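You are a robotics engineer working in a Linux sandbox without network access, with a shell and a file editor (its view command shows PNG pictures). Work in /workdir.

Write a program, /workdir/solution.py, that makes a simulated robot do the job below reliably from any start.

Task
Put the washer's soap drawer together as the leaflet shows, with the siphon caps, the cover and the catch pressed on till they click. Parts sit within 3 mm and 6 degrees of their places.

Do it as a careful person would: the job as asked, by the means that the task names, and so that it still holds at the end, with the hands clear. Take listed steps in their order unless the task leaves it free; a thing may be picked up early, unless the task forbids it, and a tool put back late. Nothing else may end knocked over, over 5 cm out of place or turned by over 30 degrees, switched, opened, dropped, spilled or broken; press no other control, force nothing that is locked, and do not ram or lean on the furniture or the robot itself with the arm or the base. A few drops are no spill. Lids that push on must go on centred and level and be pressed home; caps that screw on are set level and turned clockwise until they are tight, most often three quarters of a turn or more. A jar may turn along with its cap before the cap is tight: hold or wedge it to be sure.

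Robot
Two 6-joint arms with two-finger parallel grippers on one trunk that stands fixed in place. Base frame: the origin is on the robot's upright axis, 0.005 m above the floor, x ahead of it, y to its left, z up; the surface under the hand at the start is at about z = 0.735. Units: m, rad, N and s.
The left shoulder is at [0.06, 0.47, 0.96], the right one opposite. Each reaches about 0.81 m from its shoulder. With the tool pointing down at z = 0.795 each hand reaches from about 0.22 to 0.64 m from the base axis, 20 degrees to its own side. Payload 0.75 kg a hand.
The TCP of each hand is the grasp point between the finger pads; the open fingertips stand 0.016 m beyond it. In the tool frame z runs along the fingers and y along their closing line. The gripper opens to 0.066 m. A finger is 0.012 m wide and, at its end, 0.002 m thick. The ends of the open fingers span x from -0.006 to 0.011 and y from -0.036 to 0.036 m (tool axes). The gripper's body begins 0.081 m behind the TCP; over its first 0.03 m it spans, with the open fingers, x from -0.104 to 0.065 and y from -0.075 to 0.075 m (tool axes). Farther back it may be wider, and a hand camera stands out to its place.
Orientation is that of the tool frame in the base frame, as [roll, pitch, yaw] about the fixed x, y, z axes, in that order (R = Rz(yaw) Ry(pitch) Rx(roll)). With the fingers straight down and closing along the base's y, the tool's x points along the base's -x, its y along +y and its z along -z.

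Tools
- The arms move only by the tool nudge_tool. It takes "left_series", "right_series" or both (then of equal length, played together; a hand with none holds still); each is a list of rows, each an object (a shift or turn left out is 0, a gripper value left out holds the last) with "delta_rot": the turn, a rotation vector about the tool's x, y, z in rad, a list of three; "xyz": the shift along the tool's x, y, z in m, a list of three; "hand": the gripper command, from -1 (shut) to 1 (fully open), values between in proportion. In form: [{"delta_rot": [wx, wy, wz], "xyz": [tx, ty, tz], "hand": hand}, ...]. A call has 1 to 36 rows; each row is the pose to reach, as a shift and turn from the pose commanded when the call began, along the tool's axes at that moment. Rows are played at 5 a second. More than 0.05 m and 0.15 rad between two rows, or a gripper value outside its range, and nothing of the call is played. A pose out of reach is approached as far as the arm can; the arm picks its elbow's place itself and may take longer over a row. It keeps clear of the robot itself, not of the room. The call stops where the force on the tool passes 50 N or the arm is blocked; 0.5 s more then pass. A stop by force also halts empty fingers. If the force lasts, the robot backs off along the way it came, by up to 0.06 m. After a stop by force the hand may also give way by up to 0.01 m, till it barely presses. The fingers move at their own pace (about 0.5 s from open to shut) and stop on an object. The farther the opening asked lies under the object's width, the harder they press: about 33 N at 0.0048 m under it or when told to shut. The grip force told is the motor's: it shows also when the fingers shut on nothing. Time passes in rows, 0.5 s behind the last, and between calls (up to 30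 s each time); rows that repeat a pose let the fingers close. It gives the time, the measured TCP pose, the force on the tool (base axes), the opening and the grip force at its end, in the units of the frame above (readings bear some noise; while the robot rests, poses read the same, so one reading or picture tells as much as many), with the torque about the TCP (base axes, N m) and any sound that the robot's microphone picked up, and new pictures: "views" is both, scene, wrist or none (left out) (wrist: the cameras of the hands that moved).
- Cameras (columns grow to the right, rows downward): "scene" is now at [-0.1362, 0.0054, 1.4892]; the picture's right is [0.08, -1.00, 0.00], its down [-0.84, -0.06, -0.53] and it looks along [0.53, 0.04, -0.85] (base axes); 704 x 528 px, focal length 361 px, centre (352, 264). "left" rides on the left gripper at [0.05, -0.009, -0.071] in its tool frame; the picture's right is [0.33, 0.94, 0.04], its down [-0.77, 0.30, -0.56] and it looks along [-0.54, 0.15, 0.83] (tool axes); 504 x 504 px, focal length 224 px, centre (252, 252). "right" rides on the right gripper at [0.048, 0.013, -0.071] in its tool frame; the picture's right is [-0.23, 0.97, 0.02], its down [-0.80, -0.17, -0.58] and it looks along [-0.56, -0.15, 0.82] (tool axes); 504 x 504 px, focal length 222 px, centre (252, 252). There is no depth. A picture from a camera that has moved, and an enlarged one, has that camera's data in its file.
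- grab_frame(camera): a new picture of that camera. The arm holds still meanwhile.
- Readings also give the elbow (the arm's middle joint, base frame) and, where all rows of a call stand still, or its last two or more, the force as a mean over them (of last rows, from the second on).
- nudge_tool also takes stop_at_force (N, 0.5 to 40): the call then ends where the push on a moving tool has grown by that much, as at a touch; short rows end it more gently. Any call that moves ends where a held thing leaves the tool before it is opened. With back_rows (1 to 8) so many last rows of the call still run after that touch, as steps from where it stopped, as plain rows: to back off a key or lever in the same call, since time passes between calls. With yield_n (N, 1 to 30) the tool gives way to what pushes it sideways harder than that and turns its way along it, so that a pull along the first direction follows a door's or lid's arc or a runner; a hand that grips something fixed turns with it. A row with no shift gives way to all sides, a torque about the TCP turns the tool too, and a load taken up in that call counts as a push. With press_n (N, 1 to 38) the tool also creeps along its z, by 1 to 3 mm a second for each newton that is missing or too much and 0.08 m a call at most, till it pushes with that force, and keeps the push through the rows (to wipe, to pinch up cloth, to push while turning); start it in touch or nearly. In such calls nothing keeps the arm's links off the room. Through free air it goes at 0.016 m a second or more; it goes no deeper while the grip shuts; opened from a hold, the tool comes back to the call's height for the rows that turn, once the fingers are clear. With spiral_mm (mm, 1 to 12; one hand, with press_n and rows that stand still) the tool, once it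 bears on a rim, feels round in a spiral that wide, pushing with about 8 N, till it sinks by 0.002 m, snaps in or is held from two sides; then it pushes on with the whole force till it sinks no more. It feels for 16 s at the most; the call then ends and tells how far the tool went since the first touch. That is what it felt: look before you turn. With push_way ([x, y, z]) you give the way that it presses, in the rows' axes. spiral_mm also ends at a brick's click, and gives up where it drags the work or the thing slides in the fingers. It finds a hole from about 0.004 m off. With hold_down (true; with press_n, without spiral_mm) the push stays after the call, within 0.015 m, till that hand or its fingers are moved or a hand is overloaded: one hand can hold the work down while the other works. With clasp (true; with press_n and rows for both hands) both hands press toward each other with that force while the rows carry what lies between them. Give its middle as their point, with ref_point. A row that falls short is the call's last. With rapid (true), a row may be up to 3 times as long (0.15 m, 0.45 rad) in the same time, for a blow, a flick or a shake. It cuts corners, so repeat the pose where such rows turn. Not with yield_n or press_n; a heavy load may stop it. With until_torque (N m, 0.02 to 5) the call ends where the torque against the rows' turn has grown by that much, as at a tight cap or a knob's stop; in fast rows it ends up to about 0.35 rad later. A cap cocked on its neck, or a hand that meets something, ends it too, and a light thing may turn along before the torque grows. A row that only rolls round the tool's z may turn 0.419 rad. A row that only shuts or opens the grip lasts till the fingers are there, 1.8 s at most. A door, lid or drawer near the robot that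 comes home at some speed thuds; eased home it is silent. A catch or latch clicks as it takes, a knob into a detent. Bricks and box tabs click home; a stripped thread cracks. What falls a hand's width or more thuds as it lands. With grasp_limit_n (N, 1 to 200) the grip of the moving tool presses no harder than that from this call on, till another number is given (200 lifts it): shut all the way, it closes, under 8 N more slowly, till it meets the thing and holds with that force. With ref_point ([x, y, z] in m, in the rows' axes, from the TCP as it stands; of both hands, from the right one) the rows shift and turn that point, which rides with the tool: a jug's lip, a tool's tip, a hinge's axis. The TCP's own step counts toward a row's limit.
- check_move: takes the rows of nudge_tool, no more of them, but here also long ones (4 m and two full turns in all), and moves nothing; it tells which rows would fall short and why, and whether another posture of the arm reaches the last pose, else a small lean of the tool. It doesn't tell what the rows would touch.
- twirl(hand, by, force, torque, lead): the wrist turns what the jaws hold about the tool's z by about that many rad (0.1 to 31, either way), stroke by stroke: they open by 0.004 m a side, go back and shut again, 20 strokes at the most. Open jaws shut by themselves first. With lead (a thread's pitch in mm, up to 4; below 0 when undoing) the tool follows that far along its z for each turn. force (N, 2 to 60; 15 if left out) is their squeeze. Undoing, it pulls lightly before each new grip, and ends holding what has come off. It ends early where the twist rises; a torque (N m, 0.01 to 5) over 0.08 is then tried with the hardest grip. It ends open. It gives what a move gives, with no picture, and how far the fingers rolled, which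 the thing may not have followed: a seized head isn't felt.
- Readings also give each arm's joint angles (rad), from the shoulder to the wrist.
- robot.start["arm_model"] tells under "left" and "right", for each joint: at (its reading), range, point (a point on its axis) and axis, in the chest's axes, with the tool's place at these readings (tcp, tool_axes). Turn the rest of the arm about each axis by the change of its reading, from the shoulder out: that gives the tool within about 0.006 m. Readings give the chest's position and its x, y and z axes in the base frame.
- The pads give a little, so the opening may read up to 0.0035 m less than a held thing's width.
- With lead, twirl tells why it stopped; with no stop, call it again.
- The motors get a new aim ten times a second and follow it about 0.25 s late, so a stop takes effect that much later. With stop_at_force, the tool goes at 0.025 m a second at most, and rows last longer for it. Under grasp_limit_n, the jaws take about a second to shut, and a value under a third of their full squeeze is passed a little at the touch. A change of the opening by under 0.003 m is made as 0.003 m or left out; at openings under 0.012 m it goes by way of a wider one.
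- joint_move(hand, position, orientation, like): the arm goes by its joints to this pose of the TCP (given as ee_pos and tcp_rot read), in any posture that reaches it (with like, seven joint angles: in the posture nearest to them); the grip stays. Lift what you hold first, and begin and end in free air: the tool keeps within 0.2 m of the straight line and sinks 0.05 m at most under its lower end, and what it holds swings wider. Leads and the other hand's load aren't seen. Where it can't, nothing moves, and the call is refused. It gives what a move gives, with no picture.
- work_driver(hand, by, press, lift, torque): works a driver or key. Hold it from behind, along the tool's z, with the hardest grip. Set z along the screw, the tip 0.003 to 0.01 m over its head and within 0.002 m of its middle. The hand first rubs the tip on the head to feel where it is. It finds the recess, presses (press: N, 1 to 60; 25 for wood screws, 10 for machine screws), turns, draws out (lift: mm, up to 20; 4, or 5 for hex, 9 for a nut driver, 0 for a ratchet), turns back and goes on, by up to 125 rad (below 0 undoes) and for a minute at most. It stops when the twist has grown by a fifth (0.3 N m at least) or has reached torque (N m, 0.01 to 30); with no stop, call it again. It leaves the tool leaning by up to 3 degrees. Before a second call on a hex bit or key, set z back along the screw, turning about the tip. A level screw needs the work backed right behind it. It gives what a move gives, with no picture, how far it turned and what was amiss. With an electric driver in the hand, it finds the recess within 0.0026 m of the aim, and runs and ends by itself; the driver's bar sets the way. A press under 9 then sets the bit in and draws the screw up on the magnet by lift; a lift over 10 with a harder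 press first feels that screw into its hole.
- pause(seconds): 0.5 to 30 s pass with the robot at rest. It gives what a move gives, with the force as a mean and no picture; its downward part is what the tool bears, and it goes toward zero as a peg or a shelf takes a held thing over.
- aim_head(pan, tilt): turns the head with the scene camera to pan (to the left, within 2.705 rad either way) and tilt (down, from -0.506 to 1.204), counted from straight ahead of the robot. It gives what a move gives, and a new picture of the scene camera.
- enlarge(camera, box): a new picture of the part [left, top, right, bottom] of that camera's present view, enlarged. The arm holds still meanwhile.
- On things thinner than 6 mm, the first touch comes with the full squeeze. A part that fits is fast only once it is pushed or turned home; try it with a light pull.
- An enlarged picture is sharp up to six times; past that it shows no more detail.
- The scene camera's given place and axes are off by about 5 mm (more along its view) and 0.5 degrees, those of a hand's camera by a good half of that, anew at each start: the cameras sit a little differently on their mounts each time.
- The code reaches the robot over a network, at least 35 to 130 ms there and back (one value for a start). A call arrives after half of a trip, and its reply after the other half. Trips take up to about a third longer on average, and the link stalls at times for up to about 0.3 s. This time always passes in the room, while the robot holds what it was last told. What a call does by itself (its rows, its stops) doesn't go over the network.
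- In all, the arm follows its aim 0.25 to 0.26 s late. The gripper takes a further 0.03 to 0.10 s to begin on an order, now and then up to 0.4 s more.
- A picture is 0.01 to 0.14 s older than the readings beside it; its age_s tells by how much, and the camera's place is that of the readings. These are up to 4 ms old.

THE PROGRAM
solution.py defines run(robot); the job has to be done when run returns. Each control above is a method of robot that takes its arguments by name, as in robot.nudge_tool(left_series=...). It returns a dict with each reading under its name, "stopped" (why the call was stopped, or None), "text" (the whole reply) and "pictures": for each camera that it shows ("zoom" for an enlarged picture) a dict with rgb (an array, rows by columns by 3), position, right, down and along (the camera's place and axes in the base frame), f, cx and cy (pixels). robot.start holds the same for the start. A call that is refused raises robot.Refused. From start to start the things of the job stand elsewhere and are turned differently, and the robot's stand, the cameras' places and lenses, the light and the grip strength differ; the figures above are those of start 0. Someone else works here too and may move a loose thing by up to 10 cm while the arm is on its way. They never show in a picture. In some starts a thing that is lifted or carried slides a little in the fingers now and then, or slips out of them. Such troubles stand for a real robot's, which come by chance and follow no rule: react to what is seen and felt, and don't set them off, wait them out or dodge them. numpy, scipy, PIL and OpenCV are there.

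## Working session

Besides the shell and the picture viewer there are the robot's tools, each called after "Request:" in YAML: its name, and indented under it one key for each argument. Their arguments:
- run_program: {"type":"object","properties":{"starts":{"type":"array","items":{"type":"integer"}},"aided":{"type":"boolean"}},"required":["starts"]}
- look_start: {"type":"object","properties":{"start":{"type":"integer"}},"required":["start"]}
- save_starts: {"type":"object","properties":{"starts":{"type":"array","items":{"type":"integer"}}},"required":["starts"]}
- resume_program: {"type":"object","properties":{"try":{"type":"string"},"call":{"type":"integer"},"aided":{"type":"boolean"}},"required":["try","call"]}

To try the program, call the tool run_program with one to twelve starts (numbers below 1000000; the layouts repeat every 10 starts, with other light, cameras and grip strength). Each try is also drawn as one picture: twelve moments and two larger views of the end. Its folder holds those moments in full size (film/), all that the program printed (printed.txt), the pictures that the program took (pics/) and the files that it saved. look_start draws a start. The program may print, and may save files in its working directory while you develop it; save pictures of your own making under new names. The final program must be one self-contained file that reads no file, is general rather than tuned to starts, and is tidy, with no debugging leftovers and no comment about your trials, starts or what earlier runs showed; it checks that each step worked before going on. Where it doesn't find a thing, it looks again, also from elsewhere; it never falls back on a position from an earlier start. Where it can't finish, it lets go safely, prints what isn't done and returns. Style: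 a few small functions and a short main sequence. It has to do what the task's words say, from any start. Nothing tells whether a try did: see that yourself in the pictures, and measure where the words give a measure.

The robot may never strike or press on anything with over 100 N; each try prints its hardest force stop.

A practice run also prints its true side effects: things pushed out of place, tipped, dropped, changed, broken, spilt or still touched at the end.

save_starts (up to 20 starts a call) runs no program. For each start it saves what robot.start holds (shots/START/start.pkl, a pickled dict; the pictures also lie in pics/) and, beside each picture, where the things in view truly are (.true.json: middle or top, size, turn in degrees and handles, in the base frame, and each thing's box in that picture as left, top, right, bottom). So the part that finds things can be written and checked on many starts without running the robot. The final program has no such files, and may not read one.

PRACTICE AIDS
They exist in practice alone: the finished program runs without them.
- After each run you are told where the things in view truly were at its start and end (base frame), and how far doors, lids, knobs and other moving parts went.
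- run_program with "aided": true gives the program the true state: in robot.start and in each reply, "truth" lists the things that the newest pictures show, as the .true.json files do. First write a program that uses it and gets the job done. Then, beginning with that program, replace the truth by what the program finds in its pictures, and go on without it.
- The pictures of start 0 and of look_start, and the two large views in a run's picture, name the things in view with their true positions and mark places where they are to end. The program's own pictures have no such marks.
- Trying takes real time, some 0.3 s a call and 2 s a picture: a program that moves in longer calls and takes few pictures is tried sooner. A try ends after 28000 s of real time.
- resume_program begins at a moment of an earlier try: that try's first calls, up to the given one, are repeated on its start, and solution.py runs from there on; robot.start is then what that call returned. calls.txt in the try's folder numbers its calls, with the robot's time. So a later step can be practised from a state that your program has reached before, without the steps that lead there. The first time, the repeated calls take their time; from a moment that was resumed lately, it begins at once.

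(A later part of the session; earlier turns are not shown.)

View /tmp/m.png

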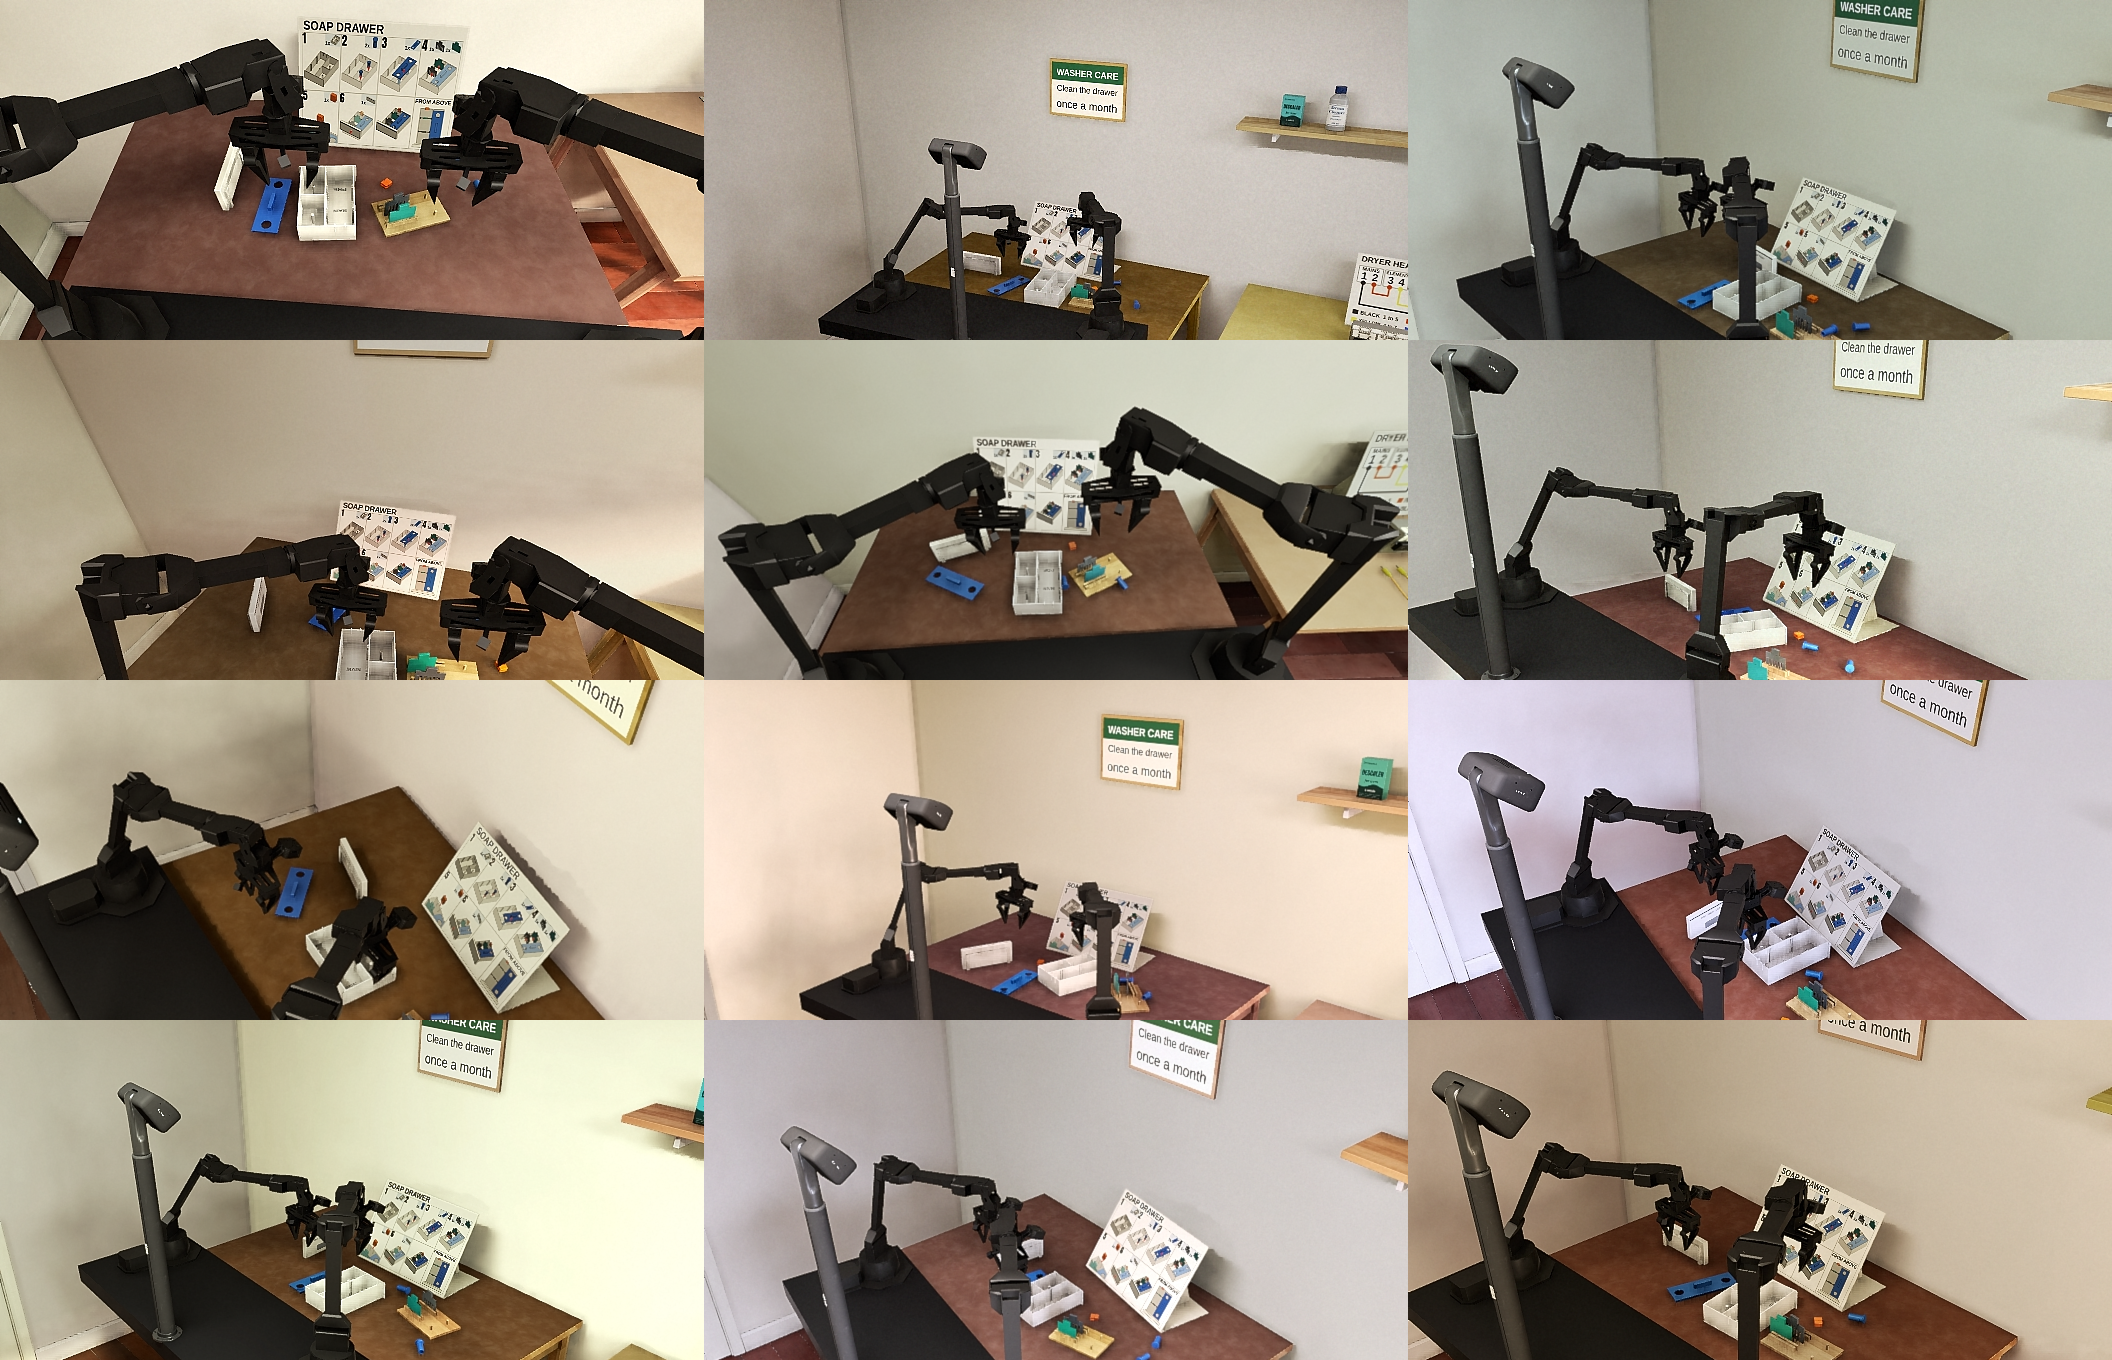

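```bash
cd /workdir; cat > /tmp/m.py <<'E'
import json,pickle,numpy as np
np.set_printoptions(precision=3,suppress=True,linewidth=200)
from scipy.spatial.transform import Rotation as Ro
for s in range(20):
    d=pickle.load(open(f'shots/{s}/start.pkl','rb'))
    p=d['pictures']['scene']
    print(s,p['position'],p['along'],p['f'],p['rgb'].shape,d.get('head pan, tilt'),list(d['pictures']), d['left_ee_pos'],d['right_ee_pos'], d['chest position'])
    for h in ['left','right']:
        p=d['pictures'][h];R=Ro.from_euler('xyz',d[h+'_tcp_rot']).as_matrix()
        print('      ',h,R.T@(p['position']-d[h+'_ee_pos']),R.T@p['right'],R.T@p['along'],p['f'],p['rgb'].shape)
print(d['text'])
E
python3 /tmp/m.py
cat > solution.py <<'E'
import numpy as np
def proj(p,X):
    d=np.array(X)-p['position']
    return np.array([p['cx']+p['f']*d@p['right']/(d@p['along']),p['cy']+p['f']*d@p['down']/(d@p['along'])])
def run(robot):
    print(robot.start['truth'])
    print([a for a in dir(robot) if not a.startswith('_')])
    r=robot.nudge_tool(left_series=[{'xyz':[0,0.04*i,0]} for i in range(1,11)],right_series=[{'xyz':[0,-0.04*i,0]} for i in range(1,11)],views='both')
    print(r['text'])
    p=r['pictures']['scene']
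    robot.enlarge(camera='scene',box=[290,10,480,155])
    for b in ([295,25,385,95],[375,30,465,100],[295,85,385,155],[375,85,465,155]):
        robot.enlarge(camera='scene',box=b)
    for b in ([270,160,385,245],[190,135,320,240],[360,170,460,245],[430,130,520,200]):
        r=robot.enlarge(camera='scene',box=b)
    print(r['text'],r['truth'])
E
```

```text
0 [-0.136  0.005  1.489] [ 0.532  0.041 -0.846] 361.3 (528, 704, 3) [0.077, 1.009] ['scene', 'right', 'left'] [0.3187, 0.1523, 1.0311] [0.3203, -0.1476, 1.0131] [0.0001, -0.0, 0.96]
       left [ 0.05  -0.009 -0.072] [0.332 0.942 0.044] [-0.539  0.152  0.828] 224.4 (504, 504, 3)
       right [ 0.047  0.013 -0.072] [-0.226  0.974  0.023] [-0.559 -0.149  0.815] 221.8 (504, 504, 3)
1 [-2.225 -1.139  2.19 ] [ 0.855  0.319 -0.408] 725.3 (528, 704, 3) None ['scene', 'right', 'left'] [0.3485, 0.0457, 0.9568] [0.3679, -0.2767, 1.0486] [0.0, -0.0001, 0.9601]
       left [ 0.046 -0.014 -0.072] [0.289 0.953 0.089] [-0.651  0.127  0.748] 206.1 (504, 504, 3)
       right [ 0.05   0.008 -0.071] [-0.196  0.98   0.028] [-0.542 -0.132  0.83 ] 225.1 (504, 504, 3)
2 [-0.909 -1.596  1.855] [ 0.602  0.679 -0.42 ] 725.3 (528, 704, 3) None ['scene', 'right', 'left'] [0.3393, 0.0932, 1.0111] [0.2967, -0.1912, 1.0931] [-0.0001, -0.0001, 0.96]
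       left [ 0.052 -0.018 -0.072] [ 0.242  0.969 -0.052] [-0.605  0.193  0.773] 253.1 (504, 504, 3)
       right [ 0.052  0.021 -0.075] [-0.282  0.959 -0.008] [-0.591 -0.167  0.789] 213.1 (504, 504, 3)
3 [-0.124  0.02   1.51 ] [ 0.715  0.171 -0.677] 323.5 (528, 704, 3) [0.236, 0.744] ['scene', 'right', 'left'] [0.3278, 0.1309, 1.0056] [0.2659, -0.1103, 1.069] [-0.0, -0.0, 0.9599]
       left [ 0.047 -0.006 -0.07 ] [0.338 0.941 0.029] [-0.55   0.173  0.817] 212.5 (504, 504, 3)
       right [ 0.049  0.018 -0.074] [-0.374  0.928 -0.01 ] [-0.588 -0.229  0.776] 212.6 (504, 504, 3)
4 [-0.136 -0.005  1.49 ] [ 0.54  -0.038 -0.841] 263.5 (528, 704, 3) [-0.072, 0.998] ['scene', 'right', 'left'] [0.3355, 0.1081, 1.0262] [0.3145, -0.1599, 1.0932] [-0.0, -0.0001, 0.9599]
       left [ 0.049 -0.012 -0.074] [0.231 0.971 0.055] [-0.61   0.101  0.786] 248.5 (504, 504, 3)
       right [ 0.047  0.016 -0.073] [-0.218  0.975  0.049] [-0.526 -0.16   0.836] 239.4 (504, 504, 3)
5 [-0.77  -1.575  1.638] [ 0.614  0.697 -0.371] 725.3 (528, 704, 3) None ['scene', 'right', 'left'] [0.3465, 0.0607, 0.9653] [0.4491, -0.3723, 1.0299] [-0.0001, -0.0, 0.96]
       left [ 0.052 -0.01  -0.073] [0.277 0.961 0.014] [-0.517  0.137  0.845] 230.8 (504, 504, 3)
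       right [ 0.054  0.012 -0.073] [-0.237  0.971  0.043] [-0.551 -0.171  0.817] 230.9 (504, 504, 3)
6 [-0.153 -1.036  2.277] [ 0.335  0.538 -0.773] 725.3 (528, 704, 3) None ['scene', 'right', 'left'] [0.2829, 0.0548, 1.0468] [0.409, -0.2198, 0.9954] [-0.0, 0.0, 0.96]
       left [ 0.052 -0.013 -0.074] [ 0.329  0.944 -0.014] [-0.556  0.206  0.805] 218.3 (504, 504, 3)
       right [ 0.052  0.017 -0.07 ] [-0.213  0.977  0.027] [-0.594 -0.151  0.79 ] 246.4 (504, 504, 3)
7 [-1.504 -1.485  1.975] [ 0.734  0.555 -0.392] 725.3 (528, 704, 3) None ['scene', 'right', 'left'] [0.3373, 0.1019, 1.0333] [0.3499, -0.2278, 1.0254] [0.0001, 0.0001, 0.9601]
       left [ 0.049 -0.013 -0.074] [0.179 0.984 0.007] [-0.628  0.109  0.771] 206.8 (504, 504, 3)
       right [ 0.056  0.009 -0.072] [-0.203  0.975  0.091] [-0.538 -0.189  0.822] 224.9 (504, 504, 3)
8 [-0.385 -1.454  2.23 ] [ 0.386  0.67  -0.634] 725.3 (528, 704, 3) None ['scene', 'right', 'left'] [0.3348, 0.1121, 1.0476] [0.307, -0.1741, 1.0584] [0.0, -0.0, 0.9599]
       left [ 0.055 -0.014 -0.075] [0.225 0.974 0.02 ] [-0.611  0.125  0.782] 216.8 (504, 504, 3)
       right [ 0.047  0.009 -0.071] [-0.242  0.968 -0.072] [-0.556 -0.078  0.828] 225.0 (504, 504, 3)
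9 [-0.991 -1.766  2.07 ] [ 0.566  0.66  -0.495] 725.3 (528, 704, 3) None ['scene', 'right', 'left'] [0.3486, 0.0477, 0.9651] [0.3617, -0.2092, 1.0305] [-0.0002, -0.0, 0.9601]
       left [ 0.049 -0.007 -0.071] [0.198 0.98  0.019] [-0.648  0.116  0.753] 230.7 (504, 504, 3)
       right [ 0.049  0.013 -0.07 ] [-0.269  0.963  0.034] [-0.575 -0.189  0.796] 238.8 (504, 504, 3)
10 [-0.538 -1.593  2.273] [ 0.44   0.678 -0.588] 725.3 (528, 704, 3) None ['scene', 'right', 'left'] [0.323, 0.1432, 1.0382] [0.2776, -0.0777, 1.0638] [0.0002, -0.0, 0.9599]
       left [ 0.054 -0.013 -0.07 ] [ 0.179  0.984 -0.009] [-0.622  0.121  0.774] 240.2 (504, 504, 3)
       right [ 0.052  0.013 -0.074] [-0.318  0.948 -0.019] [-0.549 -0.167  0.819] 233.1 (504, 504, 3)
11 [-0.779 -1.267  2.017] [ 0.607  0.559 -0.565] 725.3 (528, 704, 3) None ['scene', 'right', 'left'] [0.3453, 0.0676, 0.9873] [0.3836, -0.3063, 1.0614] [-0.0001, -0.0, 0.96]
       left [ 0.05  -0.019 -0.072] [ 0.192  0.981 -0.027] [-0.628  0.144  0.765] 221.4 (504, 504, 3)
       right [ 0.043  0.016 -0.071] [-0.206  0.977 -0.05 ] [-0.536 -0.07   0.841] 223.7 (504, 504, 3)
12 [-0.105 -1.494  1.635] [ 0.319  0.834 -0.45 ] 725.3 (528, 704, 3) None ['scene', 'right', 'left'] [0.3373, 0.0993, 0.9916] [0.404, -0.2519, 0.9978] [0.0, -0.0001, 0.9599]
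       left [ 0.052 -0.015 -0.072] [0.259 0.962 0.089] [-0.55   0.071  0.832] 206.9 (504, 504, 3)
       right [ 0.05   0.008 -0.07 ] [-0.328  0.945  0.014] [-0.564 -0.207  0.799] 226.2 (504, 504, 3)
13 [-0.285 -1.452  1.839] [ 0.401  0.76  -0.511] 725.3 (528, 704, 3) None ['scene', 'right', 'left'] [0.3514, 0.2259, 0.9998] [0.2656, -0.111, 1.0652] [-0.0, 0.0001, 0.9601]
       left [ 0.049 -0.008 -0.071] [ 0.255  0.966 -0.034] [-0.612  0.188  0.768] 240.7 (504, 504, 3)
       right [ 0.048  0.015 -0.073] [-0.347  0.938 -0.002] [-0.529 -0.195  0.826] 205.5 (504, 504, 3)
14 [-0.138 -0.005  1.487] [ 0.504 -0.038 -0.863] 288.3 (528, 704, 3) [-0.075, 1.042] ['scene', 'right', 'left'] [0.33, 0.1246, 1.0526] [0.37, -0.1915, 1.0278] [0.0001, 0.0001, 0.96]
       left [ 0.047 -0.015 -0.069] [0.258 0.963 0.075] [-0.607  0.101  0.788] 216.9 (504, 504, 3)
       right [ 0.053  0.012 -0.072] [-0.24   0.97  -0.035] [-0.624 -0.127  0.771] 218.3 (504, 504, 3)
15 [-0.623 -1.959  1.721] [ 0.5    0.788 -0.359] 725.3 (528, 704, 3) None ['scene', 'right', 'left'] [0.3392, 0.0958, 0.9962] [0.352, -0.2249, 1.0584] [0.0, 0.0001, 0.9601]
       left [ 0.046 -0.013 -0.069] [0.195 0.981 0.002] [-0.633  0.125  0.764] 237.4 (504, 504, 3)
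       right [ 0.052  0.013 -0.074] [-0.234  0.969  0.072] [-0.599 -0.202  0.775] 237.5 (504, 504, 3)
16 [-1.513 -2.494  2.093] [ 0.579  0.725 -0.372] 725.3 (528, 704, 3) None ['scene', 'right', 'left'] [0.3928, 0.138, 0.9764] [0.3654, -0.2003, 1.007] [0.0, 0.0001, 0.9599]
       left [ 0.05  -0.017 -0.075] [0.287 0.952 0.104] [-0.628  0.105  0.771] 241.4 (504, 504, 3)
       right [ 0.045  0.008 -0.071] [-0.204  0.978 -0.043] [-0.632 -0.098  0.768] 224.3 (504, 504, 3)
17 [-0.132  0.001  1.493] [ 0.58   0.01  -0.814] 275.0 (528, 704, 3) [0.017, 0.951] ['scene', 'right', 'left'] [0.3436, 0.0752, 0.9718] [0.4668, -0.3314, 0.9995] [0.0, 0.0003, 0.96]
       left [ 0.051 -0.016 -0.071] [ 0.297  0.954 -0.026] [-0.495  0.177  0.851] 257.4 (504, 504, 3)
       right [ 0.055  0.011 -0.073] [-0.193  0.981 -0.021] [-0.639 -0.11   0.761] 222.0 (504, 504, 3)
18 [-1.499 -3.16   2.312] [ 0.488  0.796 -0.358] 725.3 (528, 704, 3) None ['scene', 'right', 'left'] [0.3244, 0.1404, 0.9964] [0.3256, -0.134, 1.0124] [-0.0, 0.0001, 0.96]
       left [ 0.055 -0.014 -0.073] [ 0.33   0.944 -0.006] [-0.499  0.18   0.848] 206.2 (504, 504, 3)
       right [ 0.052  0.011 -0.071] [-0.271  0.962 -0.029] [-0.551 -0.13   0.825] 212.8 (504, 504, 3)
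19 [-0.126 -0.012  1.504] [ 0.678 -0.101 -0.728] 331.7 (528, 704, 3) [-0.147, 0.815] ['scene', 'right', 'left'] [0.3489, 0.0453, 0.9648] [0.3503, -0.2821, 1.0667] [-0.0, -0.0002, 0.9599]
       left [ 0.054 -0.014 -0.075] [ 0.248  0.966 -0.073] [-0.526  0.197  0.828] 227.6 (504, 504, 3)
       right [ 0.048  0.01  -0.074] [-0.265  0.96  -0.088] [-0.626 -0.102  0.773] 222.9 (504, 504, 3)
clock: 0.0
left_ee_pos: [0.3489, 0.0453, 0.9648]
left_tcp_rot: [3.126, -0.009, 3.137]
left_ft_force: [-0.2, 0.4, 0.7]
left_wrist_torque: [0.02, 0.02, 0.05]
left_gripper_width: 0.0661
left_grasp_force: 0.1
left_joint angles: [0.974, 0.595, 0.0, 1.012, 0.0, 1.553, 0.969]
left_elbow: [0.1822, 0.29, 1.175]
right_ee_pos: [0.3503, -0.2821, 1.0667]
right_tcp_rot: [-3.131, -0.012, -3.14]
right_ft_force: [-0.2, 0.0, 0.3]
right_wrist_torque: [-0.01, -0.02, 0.0]
right_gripper_width: 0.0661
right_grasp_force: 0.0
right_joint angles: [0.576, -0.035, 0.0, 1.59, -0.002, 1.602, 0.572]
right_elbow: [0.101, -0.4429, 1.2621]
chest position: [-0.0, -0.0002, 0.9599]
chest axes: [[1.0, 0.0, 0.0], [0.0, 1.0, 0.0], [0.0, 0.0, 1.0]]
head pan, tilt: [-0.147, 0.815]
```

Request:
run_program:
  starts: [0]
  aided: true

```text
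start 0: the program ran to its end; ended at 3 s after 10 calls; force stops 0; side effects: none; picture: runs/002_start0/film.png
truly, at the start (base frame, m): soap drawer shell middle [0.507, 0.119, 0.765], turned 96.0 degrees; liquid gate middle [0.471, -0.077, 0.779], turned 112.0 degrees; powder comb middle [0.505, -0.063, 0.779], turned 121.0 degrees; drawer front middle [0.575, 0.392, 0.774], turned -178.0 degrees; siphon cap middle [0.614, -0.292, 0.746], turned -49.0 degrees; siphon cap middle [0.71, -0.248, 0.746], turned -24.0 degrees; softener cover middle [0.507, 0.27, 0.748], turned -92.0 degrees; drawer catch middle [0.611, -0.035, 0.741], turned 48.0 degrees; slotted board middle [0.511, -0.102, 0.748], turned -68.0 degrees
truly, at the end (base frame, m): soap drawer shell middle [0.507, 0.119, 0.765], turned 96.0 degrees; liquid gate middle [0.471, -0.077, 0.779], turned 112.0 degrees; powder comb middle [0.505, -0.063, 0.779], turned 121.0 degrees; drawer front middle [0.575, 0.392, 0.774], turned -178.0 degrees; siphon cap middle [0.614, -0.292, 0.746], turned -49.0 degrees; siphon cap middle [0.71, -0.248, 0.746], turned -24.0 degrees; softener cover middle [0.507, 0.27, 0.748], turned -92.0 degrees; drawer catch middle [0.611, -0.035, 0.741], turned 48.0 degrees
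8], 'size': [0.068, 0.191, 0.025], 'yaw': -92.0, 'tilt': 0, 'foot_top_z': [0.735, 0.76]}, {'name': 'drawer catch', 'centre': [0.611, -0.035, 0.741], 'size': [0.021, 0.012, 0.027], 'yaw': 48.0, 'tilt': 90, 'foot_top_z': [0.735, 0.748]}, {'name': 'slotted board', 'centre': [0.511, -0.102, 0.748], 'size': [0.182, 0.115, 0.025], 'yaw': -68.0, 'tilt': 0, 'foot_top_z': [0.735, 0.76]}]
['Refused', 'start']
clock: 2.6
left_ee_pos: [0.3185, 0.5501, 1.0317]
left_tcp_rot: [-3.132, -0.016, 3.14]
left_ft_force: [-3.4, 0.3, -2.4]
left_wrist_torque: [-0.08, 0.04, 0.04]
left_gripper_width: 0.0661
left_grasp_force: 0.1
left_joint angles: [-0.304, -0.274, 0.0, 1.958, 0.005, 1.477, -0.307]
left_elbow: [0.037, 0.463, 1.2649]
right_ee_pos: [0.321, -0.5469, 1.0151]
right_tcp_rot: [3.136, -0.01, -3.138]
right_ft_force: [-3.4, 1.2, -1.7]
right_wrist_torque: [-0.08, -0.19, -0.03]
right_gripper_width: 0.0661
right_grasp_force: 0.0
right_joint angles: [-0.288, -0.265, 0.0, 2.005, 0.002, 1.415, -0.291]
right_elbow: [0.04, -0.4639, 1.2648]
left joints allow a turn about the tool's z of: [2.618, -3.316]
right joints allow a turn about the tool's z of: [3.316, -2.618]
chest position: [0.0001, -0.0, 0.96]
chest axes: [[1.0, 0.0, 0.0], [0.0, 1.0, 0.0], [0.0, 0.0, 1.0]]
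head pan, tilt: [0.077, 1.009]
7.54 times; it has an f, cx and cy of its own [{'name': 'soap drawer shell', 'centre': [0.507, 0.119, 0.765], 'size': [0.159, 0.213, 0.059], 'yaw': 96.0, 'tilt': 0, 'foot_top_z': [0.735, 0.794]}, {'name': 'liquid gate', 'centre': [0.471, -0.077, 0.779], 'size': [0.071, 0.008, 0.069], 'yaw': 112.0, 'tilt': 0, 'foot_top_z': [0.745, 0.813]}, {'name': 'powder comb', 'centre': [0.505, -0.063, 0.779], 'size': [0.071, 0.008, 0.069], 'yaw': 121.0, 'tilt': 0, 'foot_top_z': [0.745, 0.813]}, {'name': 'drawer front', 'centre': [0.575, 0.392, 0.774], 'size': [0.191, 0.025, 0.078], 'yaw': -178.0, 'tilt': 0, 'foot_top_z': [0.735, 0.813]}, {'name': 'siphon cap', 'centre': [0.614, -0.292, 0.746], 'size': [0.025, 0.025, 0.044], 'yaw': -49.0, 'tilt': 85, 'foot_top_z': [0.729, 0.762]}, {'name': 'siphon cap', 'centre': [0.71, -0.248, 0.746], 'size': [0.025, 0.025, 0.044], 'yaw': -24.0, 'tilt': 85, 'foot_top_z': [0.729, 0.762]}, {'name': 'softener cover', 'centre': [0.507, 0.27, 0.748], 'size': [0.068, 0.191, 0.025], 'yaw': -92.0, 'tilt': 0, 'foot_top_z': [0.735, 0.76]}, {'name': 'drawer catch', 'centre': [0.611, -0.035, 0.741], 'size': [0.021, 0.012, 0.027], 'yaw': 48.0, 'tilt': 90, 'foot_top_z': [0.735, 0.748]}]
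```

```bash
cd /workdir; ls -R runs; cat runs/002_start0/calls.txt | cut -c1-200; cat > mont.py <<'E'
import sys,glob
from PIL import Image, ImageDraw
def mont(files,out,cols=3,size=None):
    ims=[Image.open(f).convert('RGB') for f in files]
    if size:
        ims=[i.resize((int(i.width*size/max(i.size)),int(i.height*size/max(i.size))),Image.LANCZOS) for i in ims]
    w=max(i.width for i in ims);h=max(i.height for i in ims)
    rows=(len(ims)+cols-1)//cols
    M=Image.new('RGB',(w*cols,h*rows))
    for k,i in enumerate(ims):
        M.paste(i,(k%cols*w,k//cols*h))
        ImageDraw.Draw(M).text((k%cols*w+3,k//cols*h+3),'/'.join(files[k].split('/')[-3:]),fill=(255,0,255))
    M.save(out)
if __name__=='__main__':
    mont(sys.argv[4:],sys.argv[1],int(sys.argv[2]),int(sys.argv[3]))
E
python3 mont.py /tmp/a.png 2 0 $(ls runs/002_start0/pics/*zoom*.png | sed -n 2,5p);python3 mont.py /tmp/b.png 2 0 $(ls runs/002_start0/pics/*zoom*.png | sed -n 6,9p)
```

```text
runs:
002_start0

runs/002_start0:
calls.txt
film
film.png
pics
printed.txt
solution.py

runs/002_start0/film:
00_0s.png
01_0s.png
02_0s.png
03_3s.png
04_3s.png
05_3s.png
06_3s.png
07_3s.png
08_3s.png
09_3s.png
10_3s.png
11_3s.png

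runs/002_start0/pics:
000_left.json
000_left.png
000_right.json
000_right.png
000_scene.json
000_scene.png
001_left.json
001_left.png
001_right.json
001_right.png
001_scene.json
001_scene.png
002_zoom.json
002_zoom.png
003_zoom.json
003_zoom.png
004_zoom.json
004_zoom.png
005_zoom.json
005_zoom.png
006_zoom.json
006_zoom.png
007_zoom.json
007_zoom.png
008_zoom.json
008_zoom.png
009_zoom.json
009_zoom.png
010_zoom.json
010_zoom.png
1 2.6 s nudge_tool
2 2.6 s enlarge
3 2.7 s enlarge
4 2.8 s enlarge
5 2.8 s enlarge
6 2.9 s enlarge
7 2.9 s enlarge
8 3.0 s enlarge
9 3.1 s enlarge
10 3.1 s enlarge
```

View /tmp/a.png

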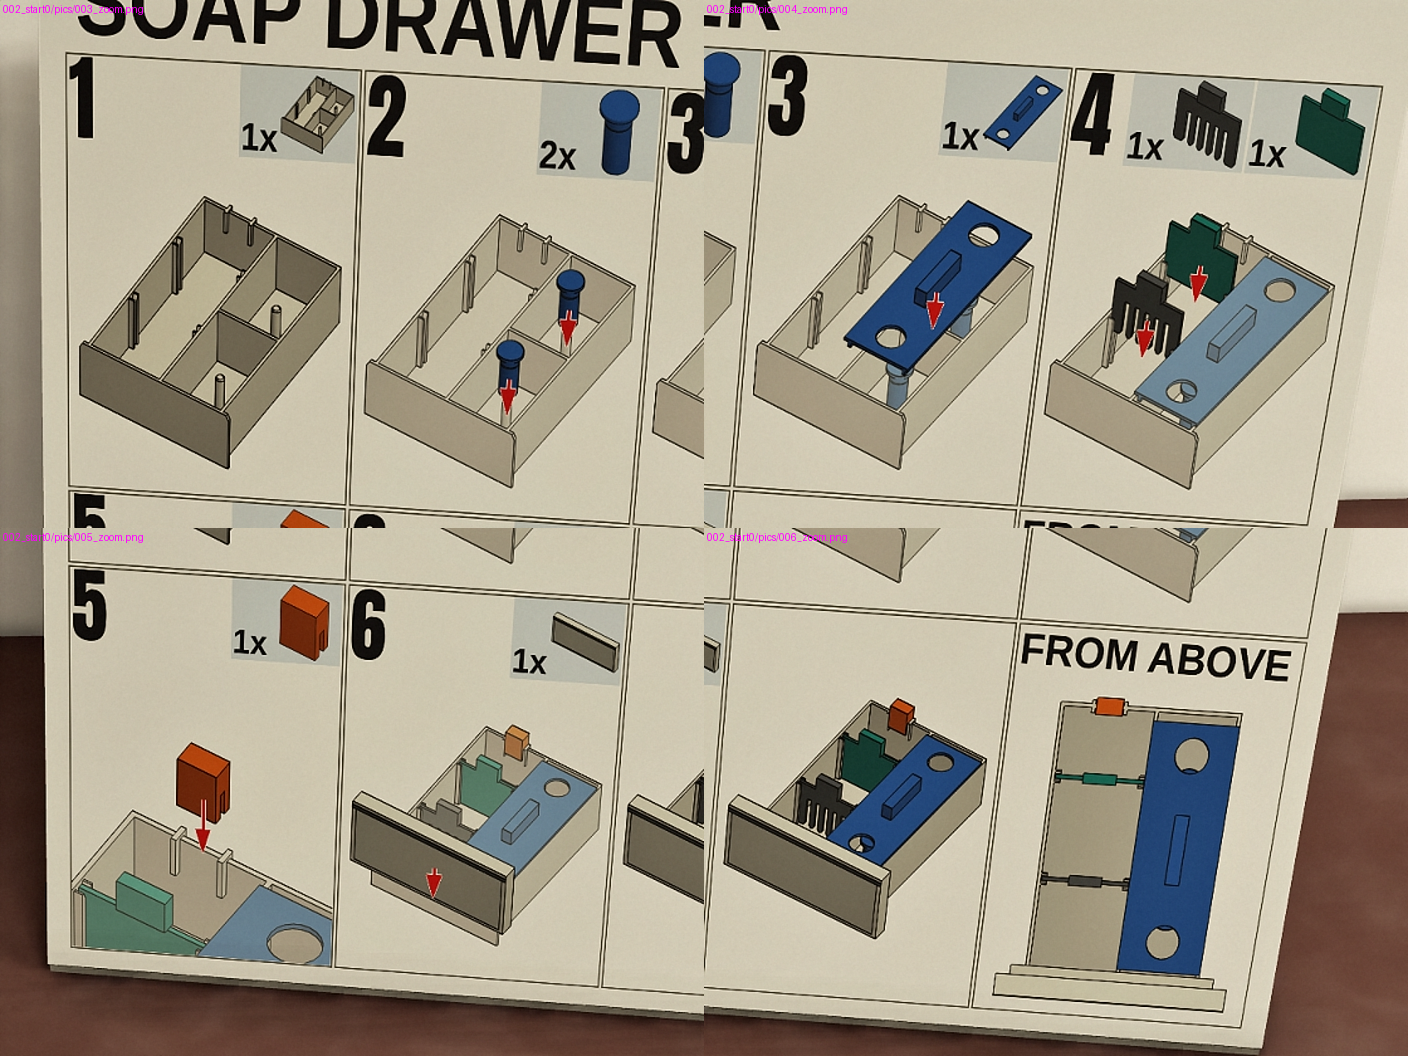

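View /tmp/b.png

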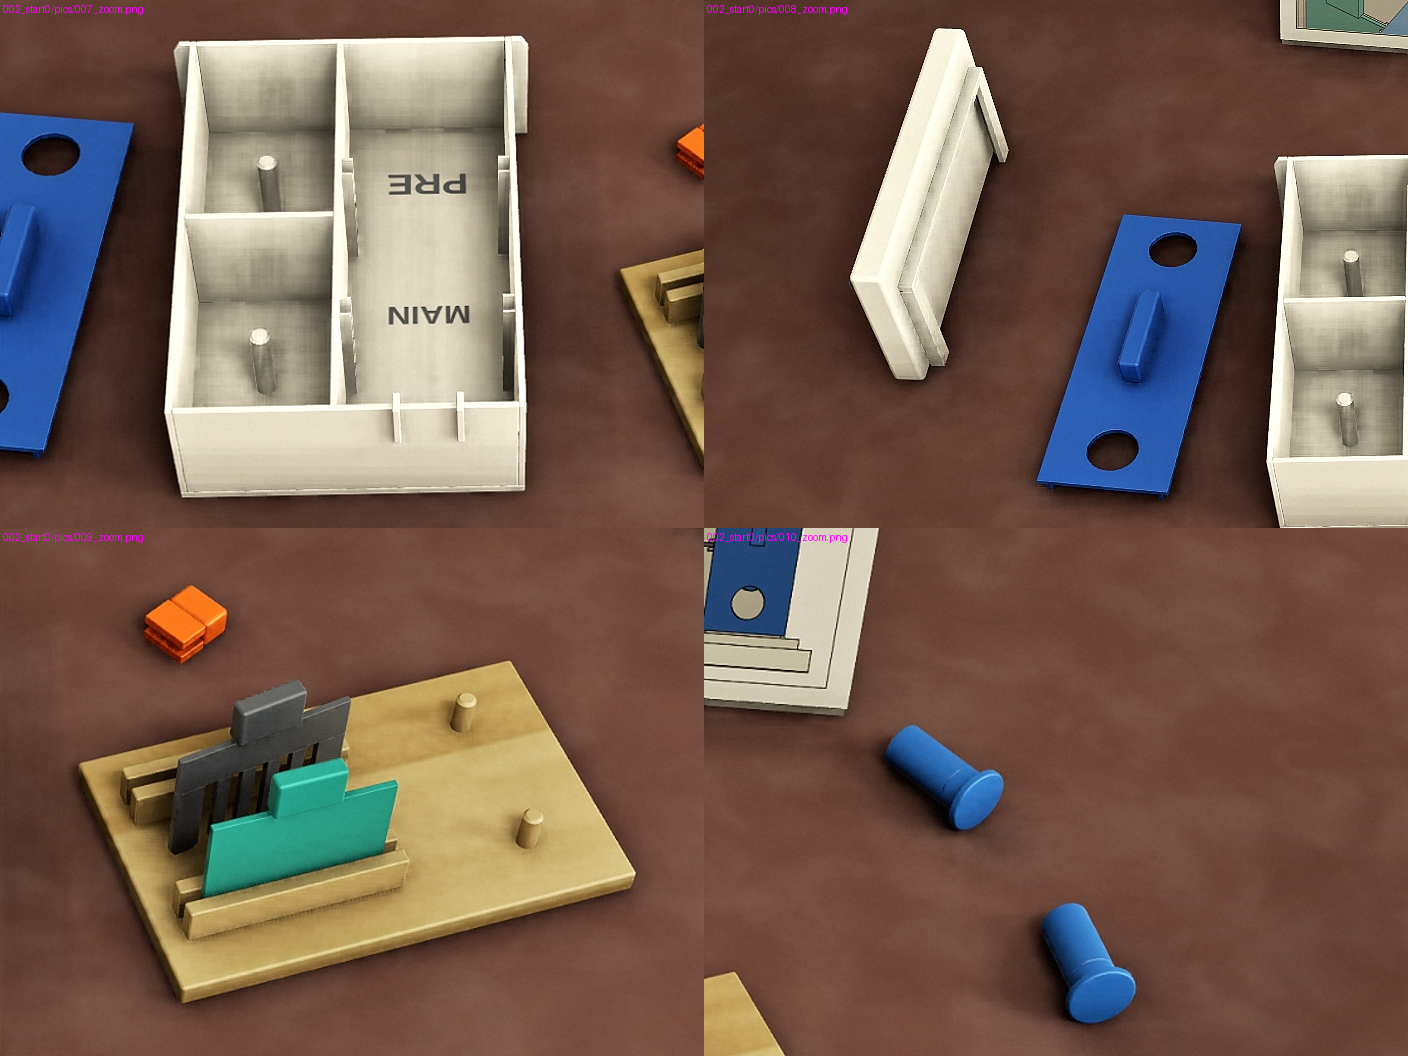

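View /workdir/runs/002_start0/film.png

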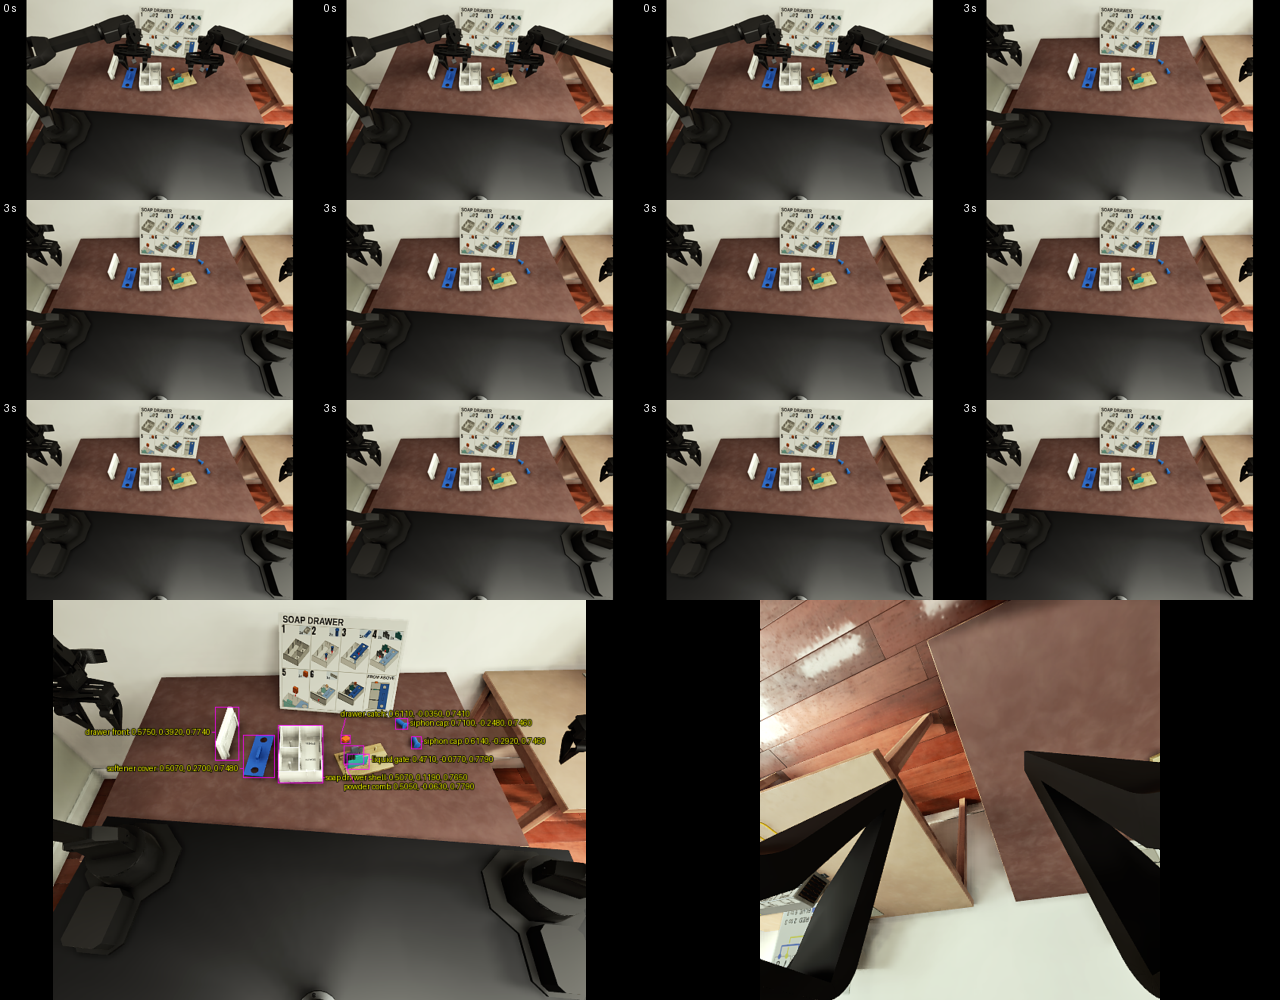

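```bash
cd /workdir; cat > solution.py <<'E'
import numpy as np, pickle
from PIL import Image
def proj(p,X):
    d=np.array(X)-p['position']
    return np.array([p['cx']+p['f']*d@p['right']/(d@p['along']),p['cy']+p['f']*d@p['down']/(d@p['along'])]), d@p['along']
def run(robot):
    r=robot.nudge_tool(left_series=[{'xyz':[0,0.04*i,0]} for i in range(1,11)],right_series=[{'xyz':[0.01*i,0,-0.01*i]} for i in range(1,11)],views='scene')
    p=r['pictures']['scene']
    def z(X,rad,name):
        u,d=proj(p,X);k=rad*p['f']/d
        q=robot.enlarge(camera='scene',box=[int(u[0]-k*1.33),int(u[1]-k),int(u[0]+k*1.33),int(u[1]+k)])
        Image.fromarray(q['pictures']['zoom']['rgb']).save(name+'.png')
    z([.8,-0.05,.86],0.2,'leaf')
    for t in r['truth']:
        if t['name'] in('slotted board','soap drawer shell'): z(t['centre'],0.14,t['name'].split()[-1])
E
```

```text
(no output)
```

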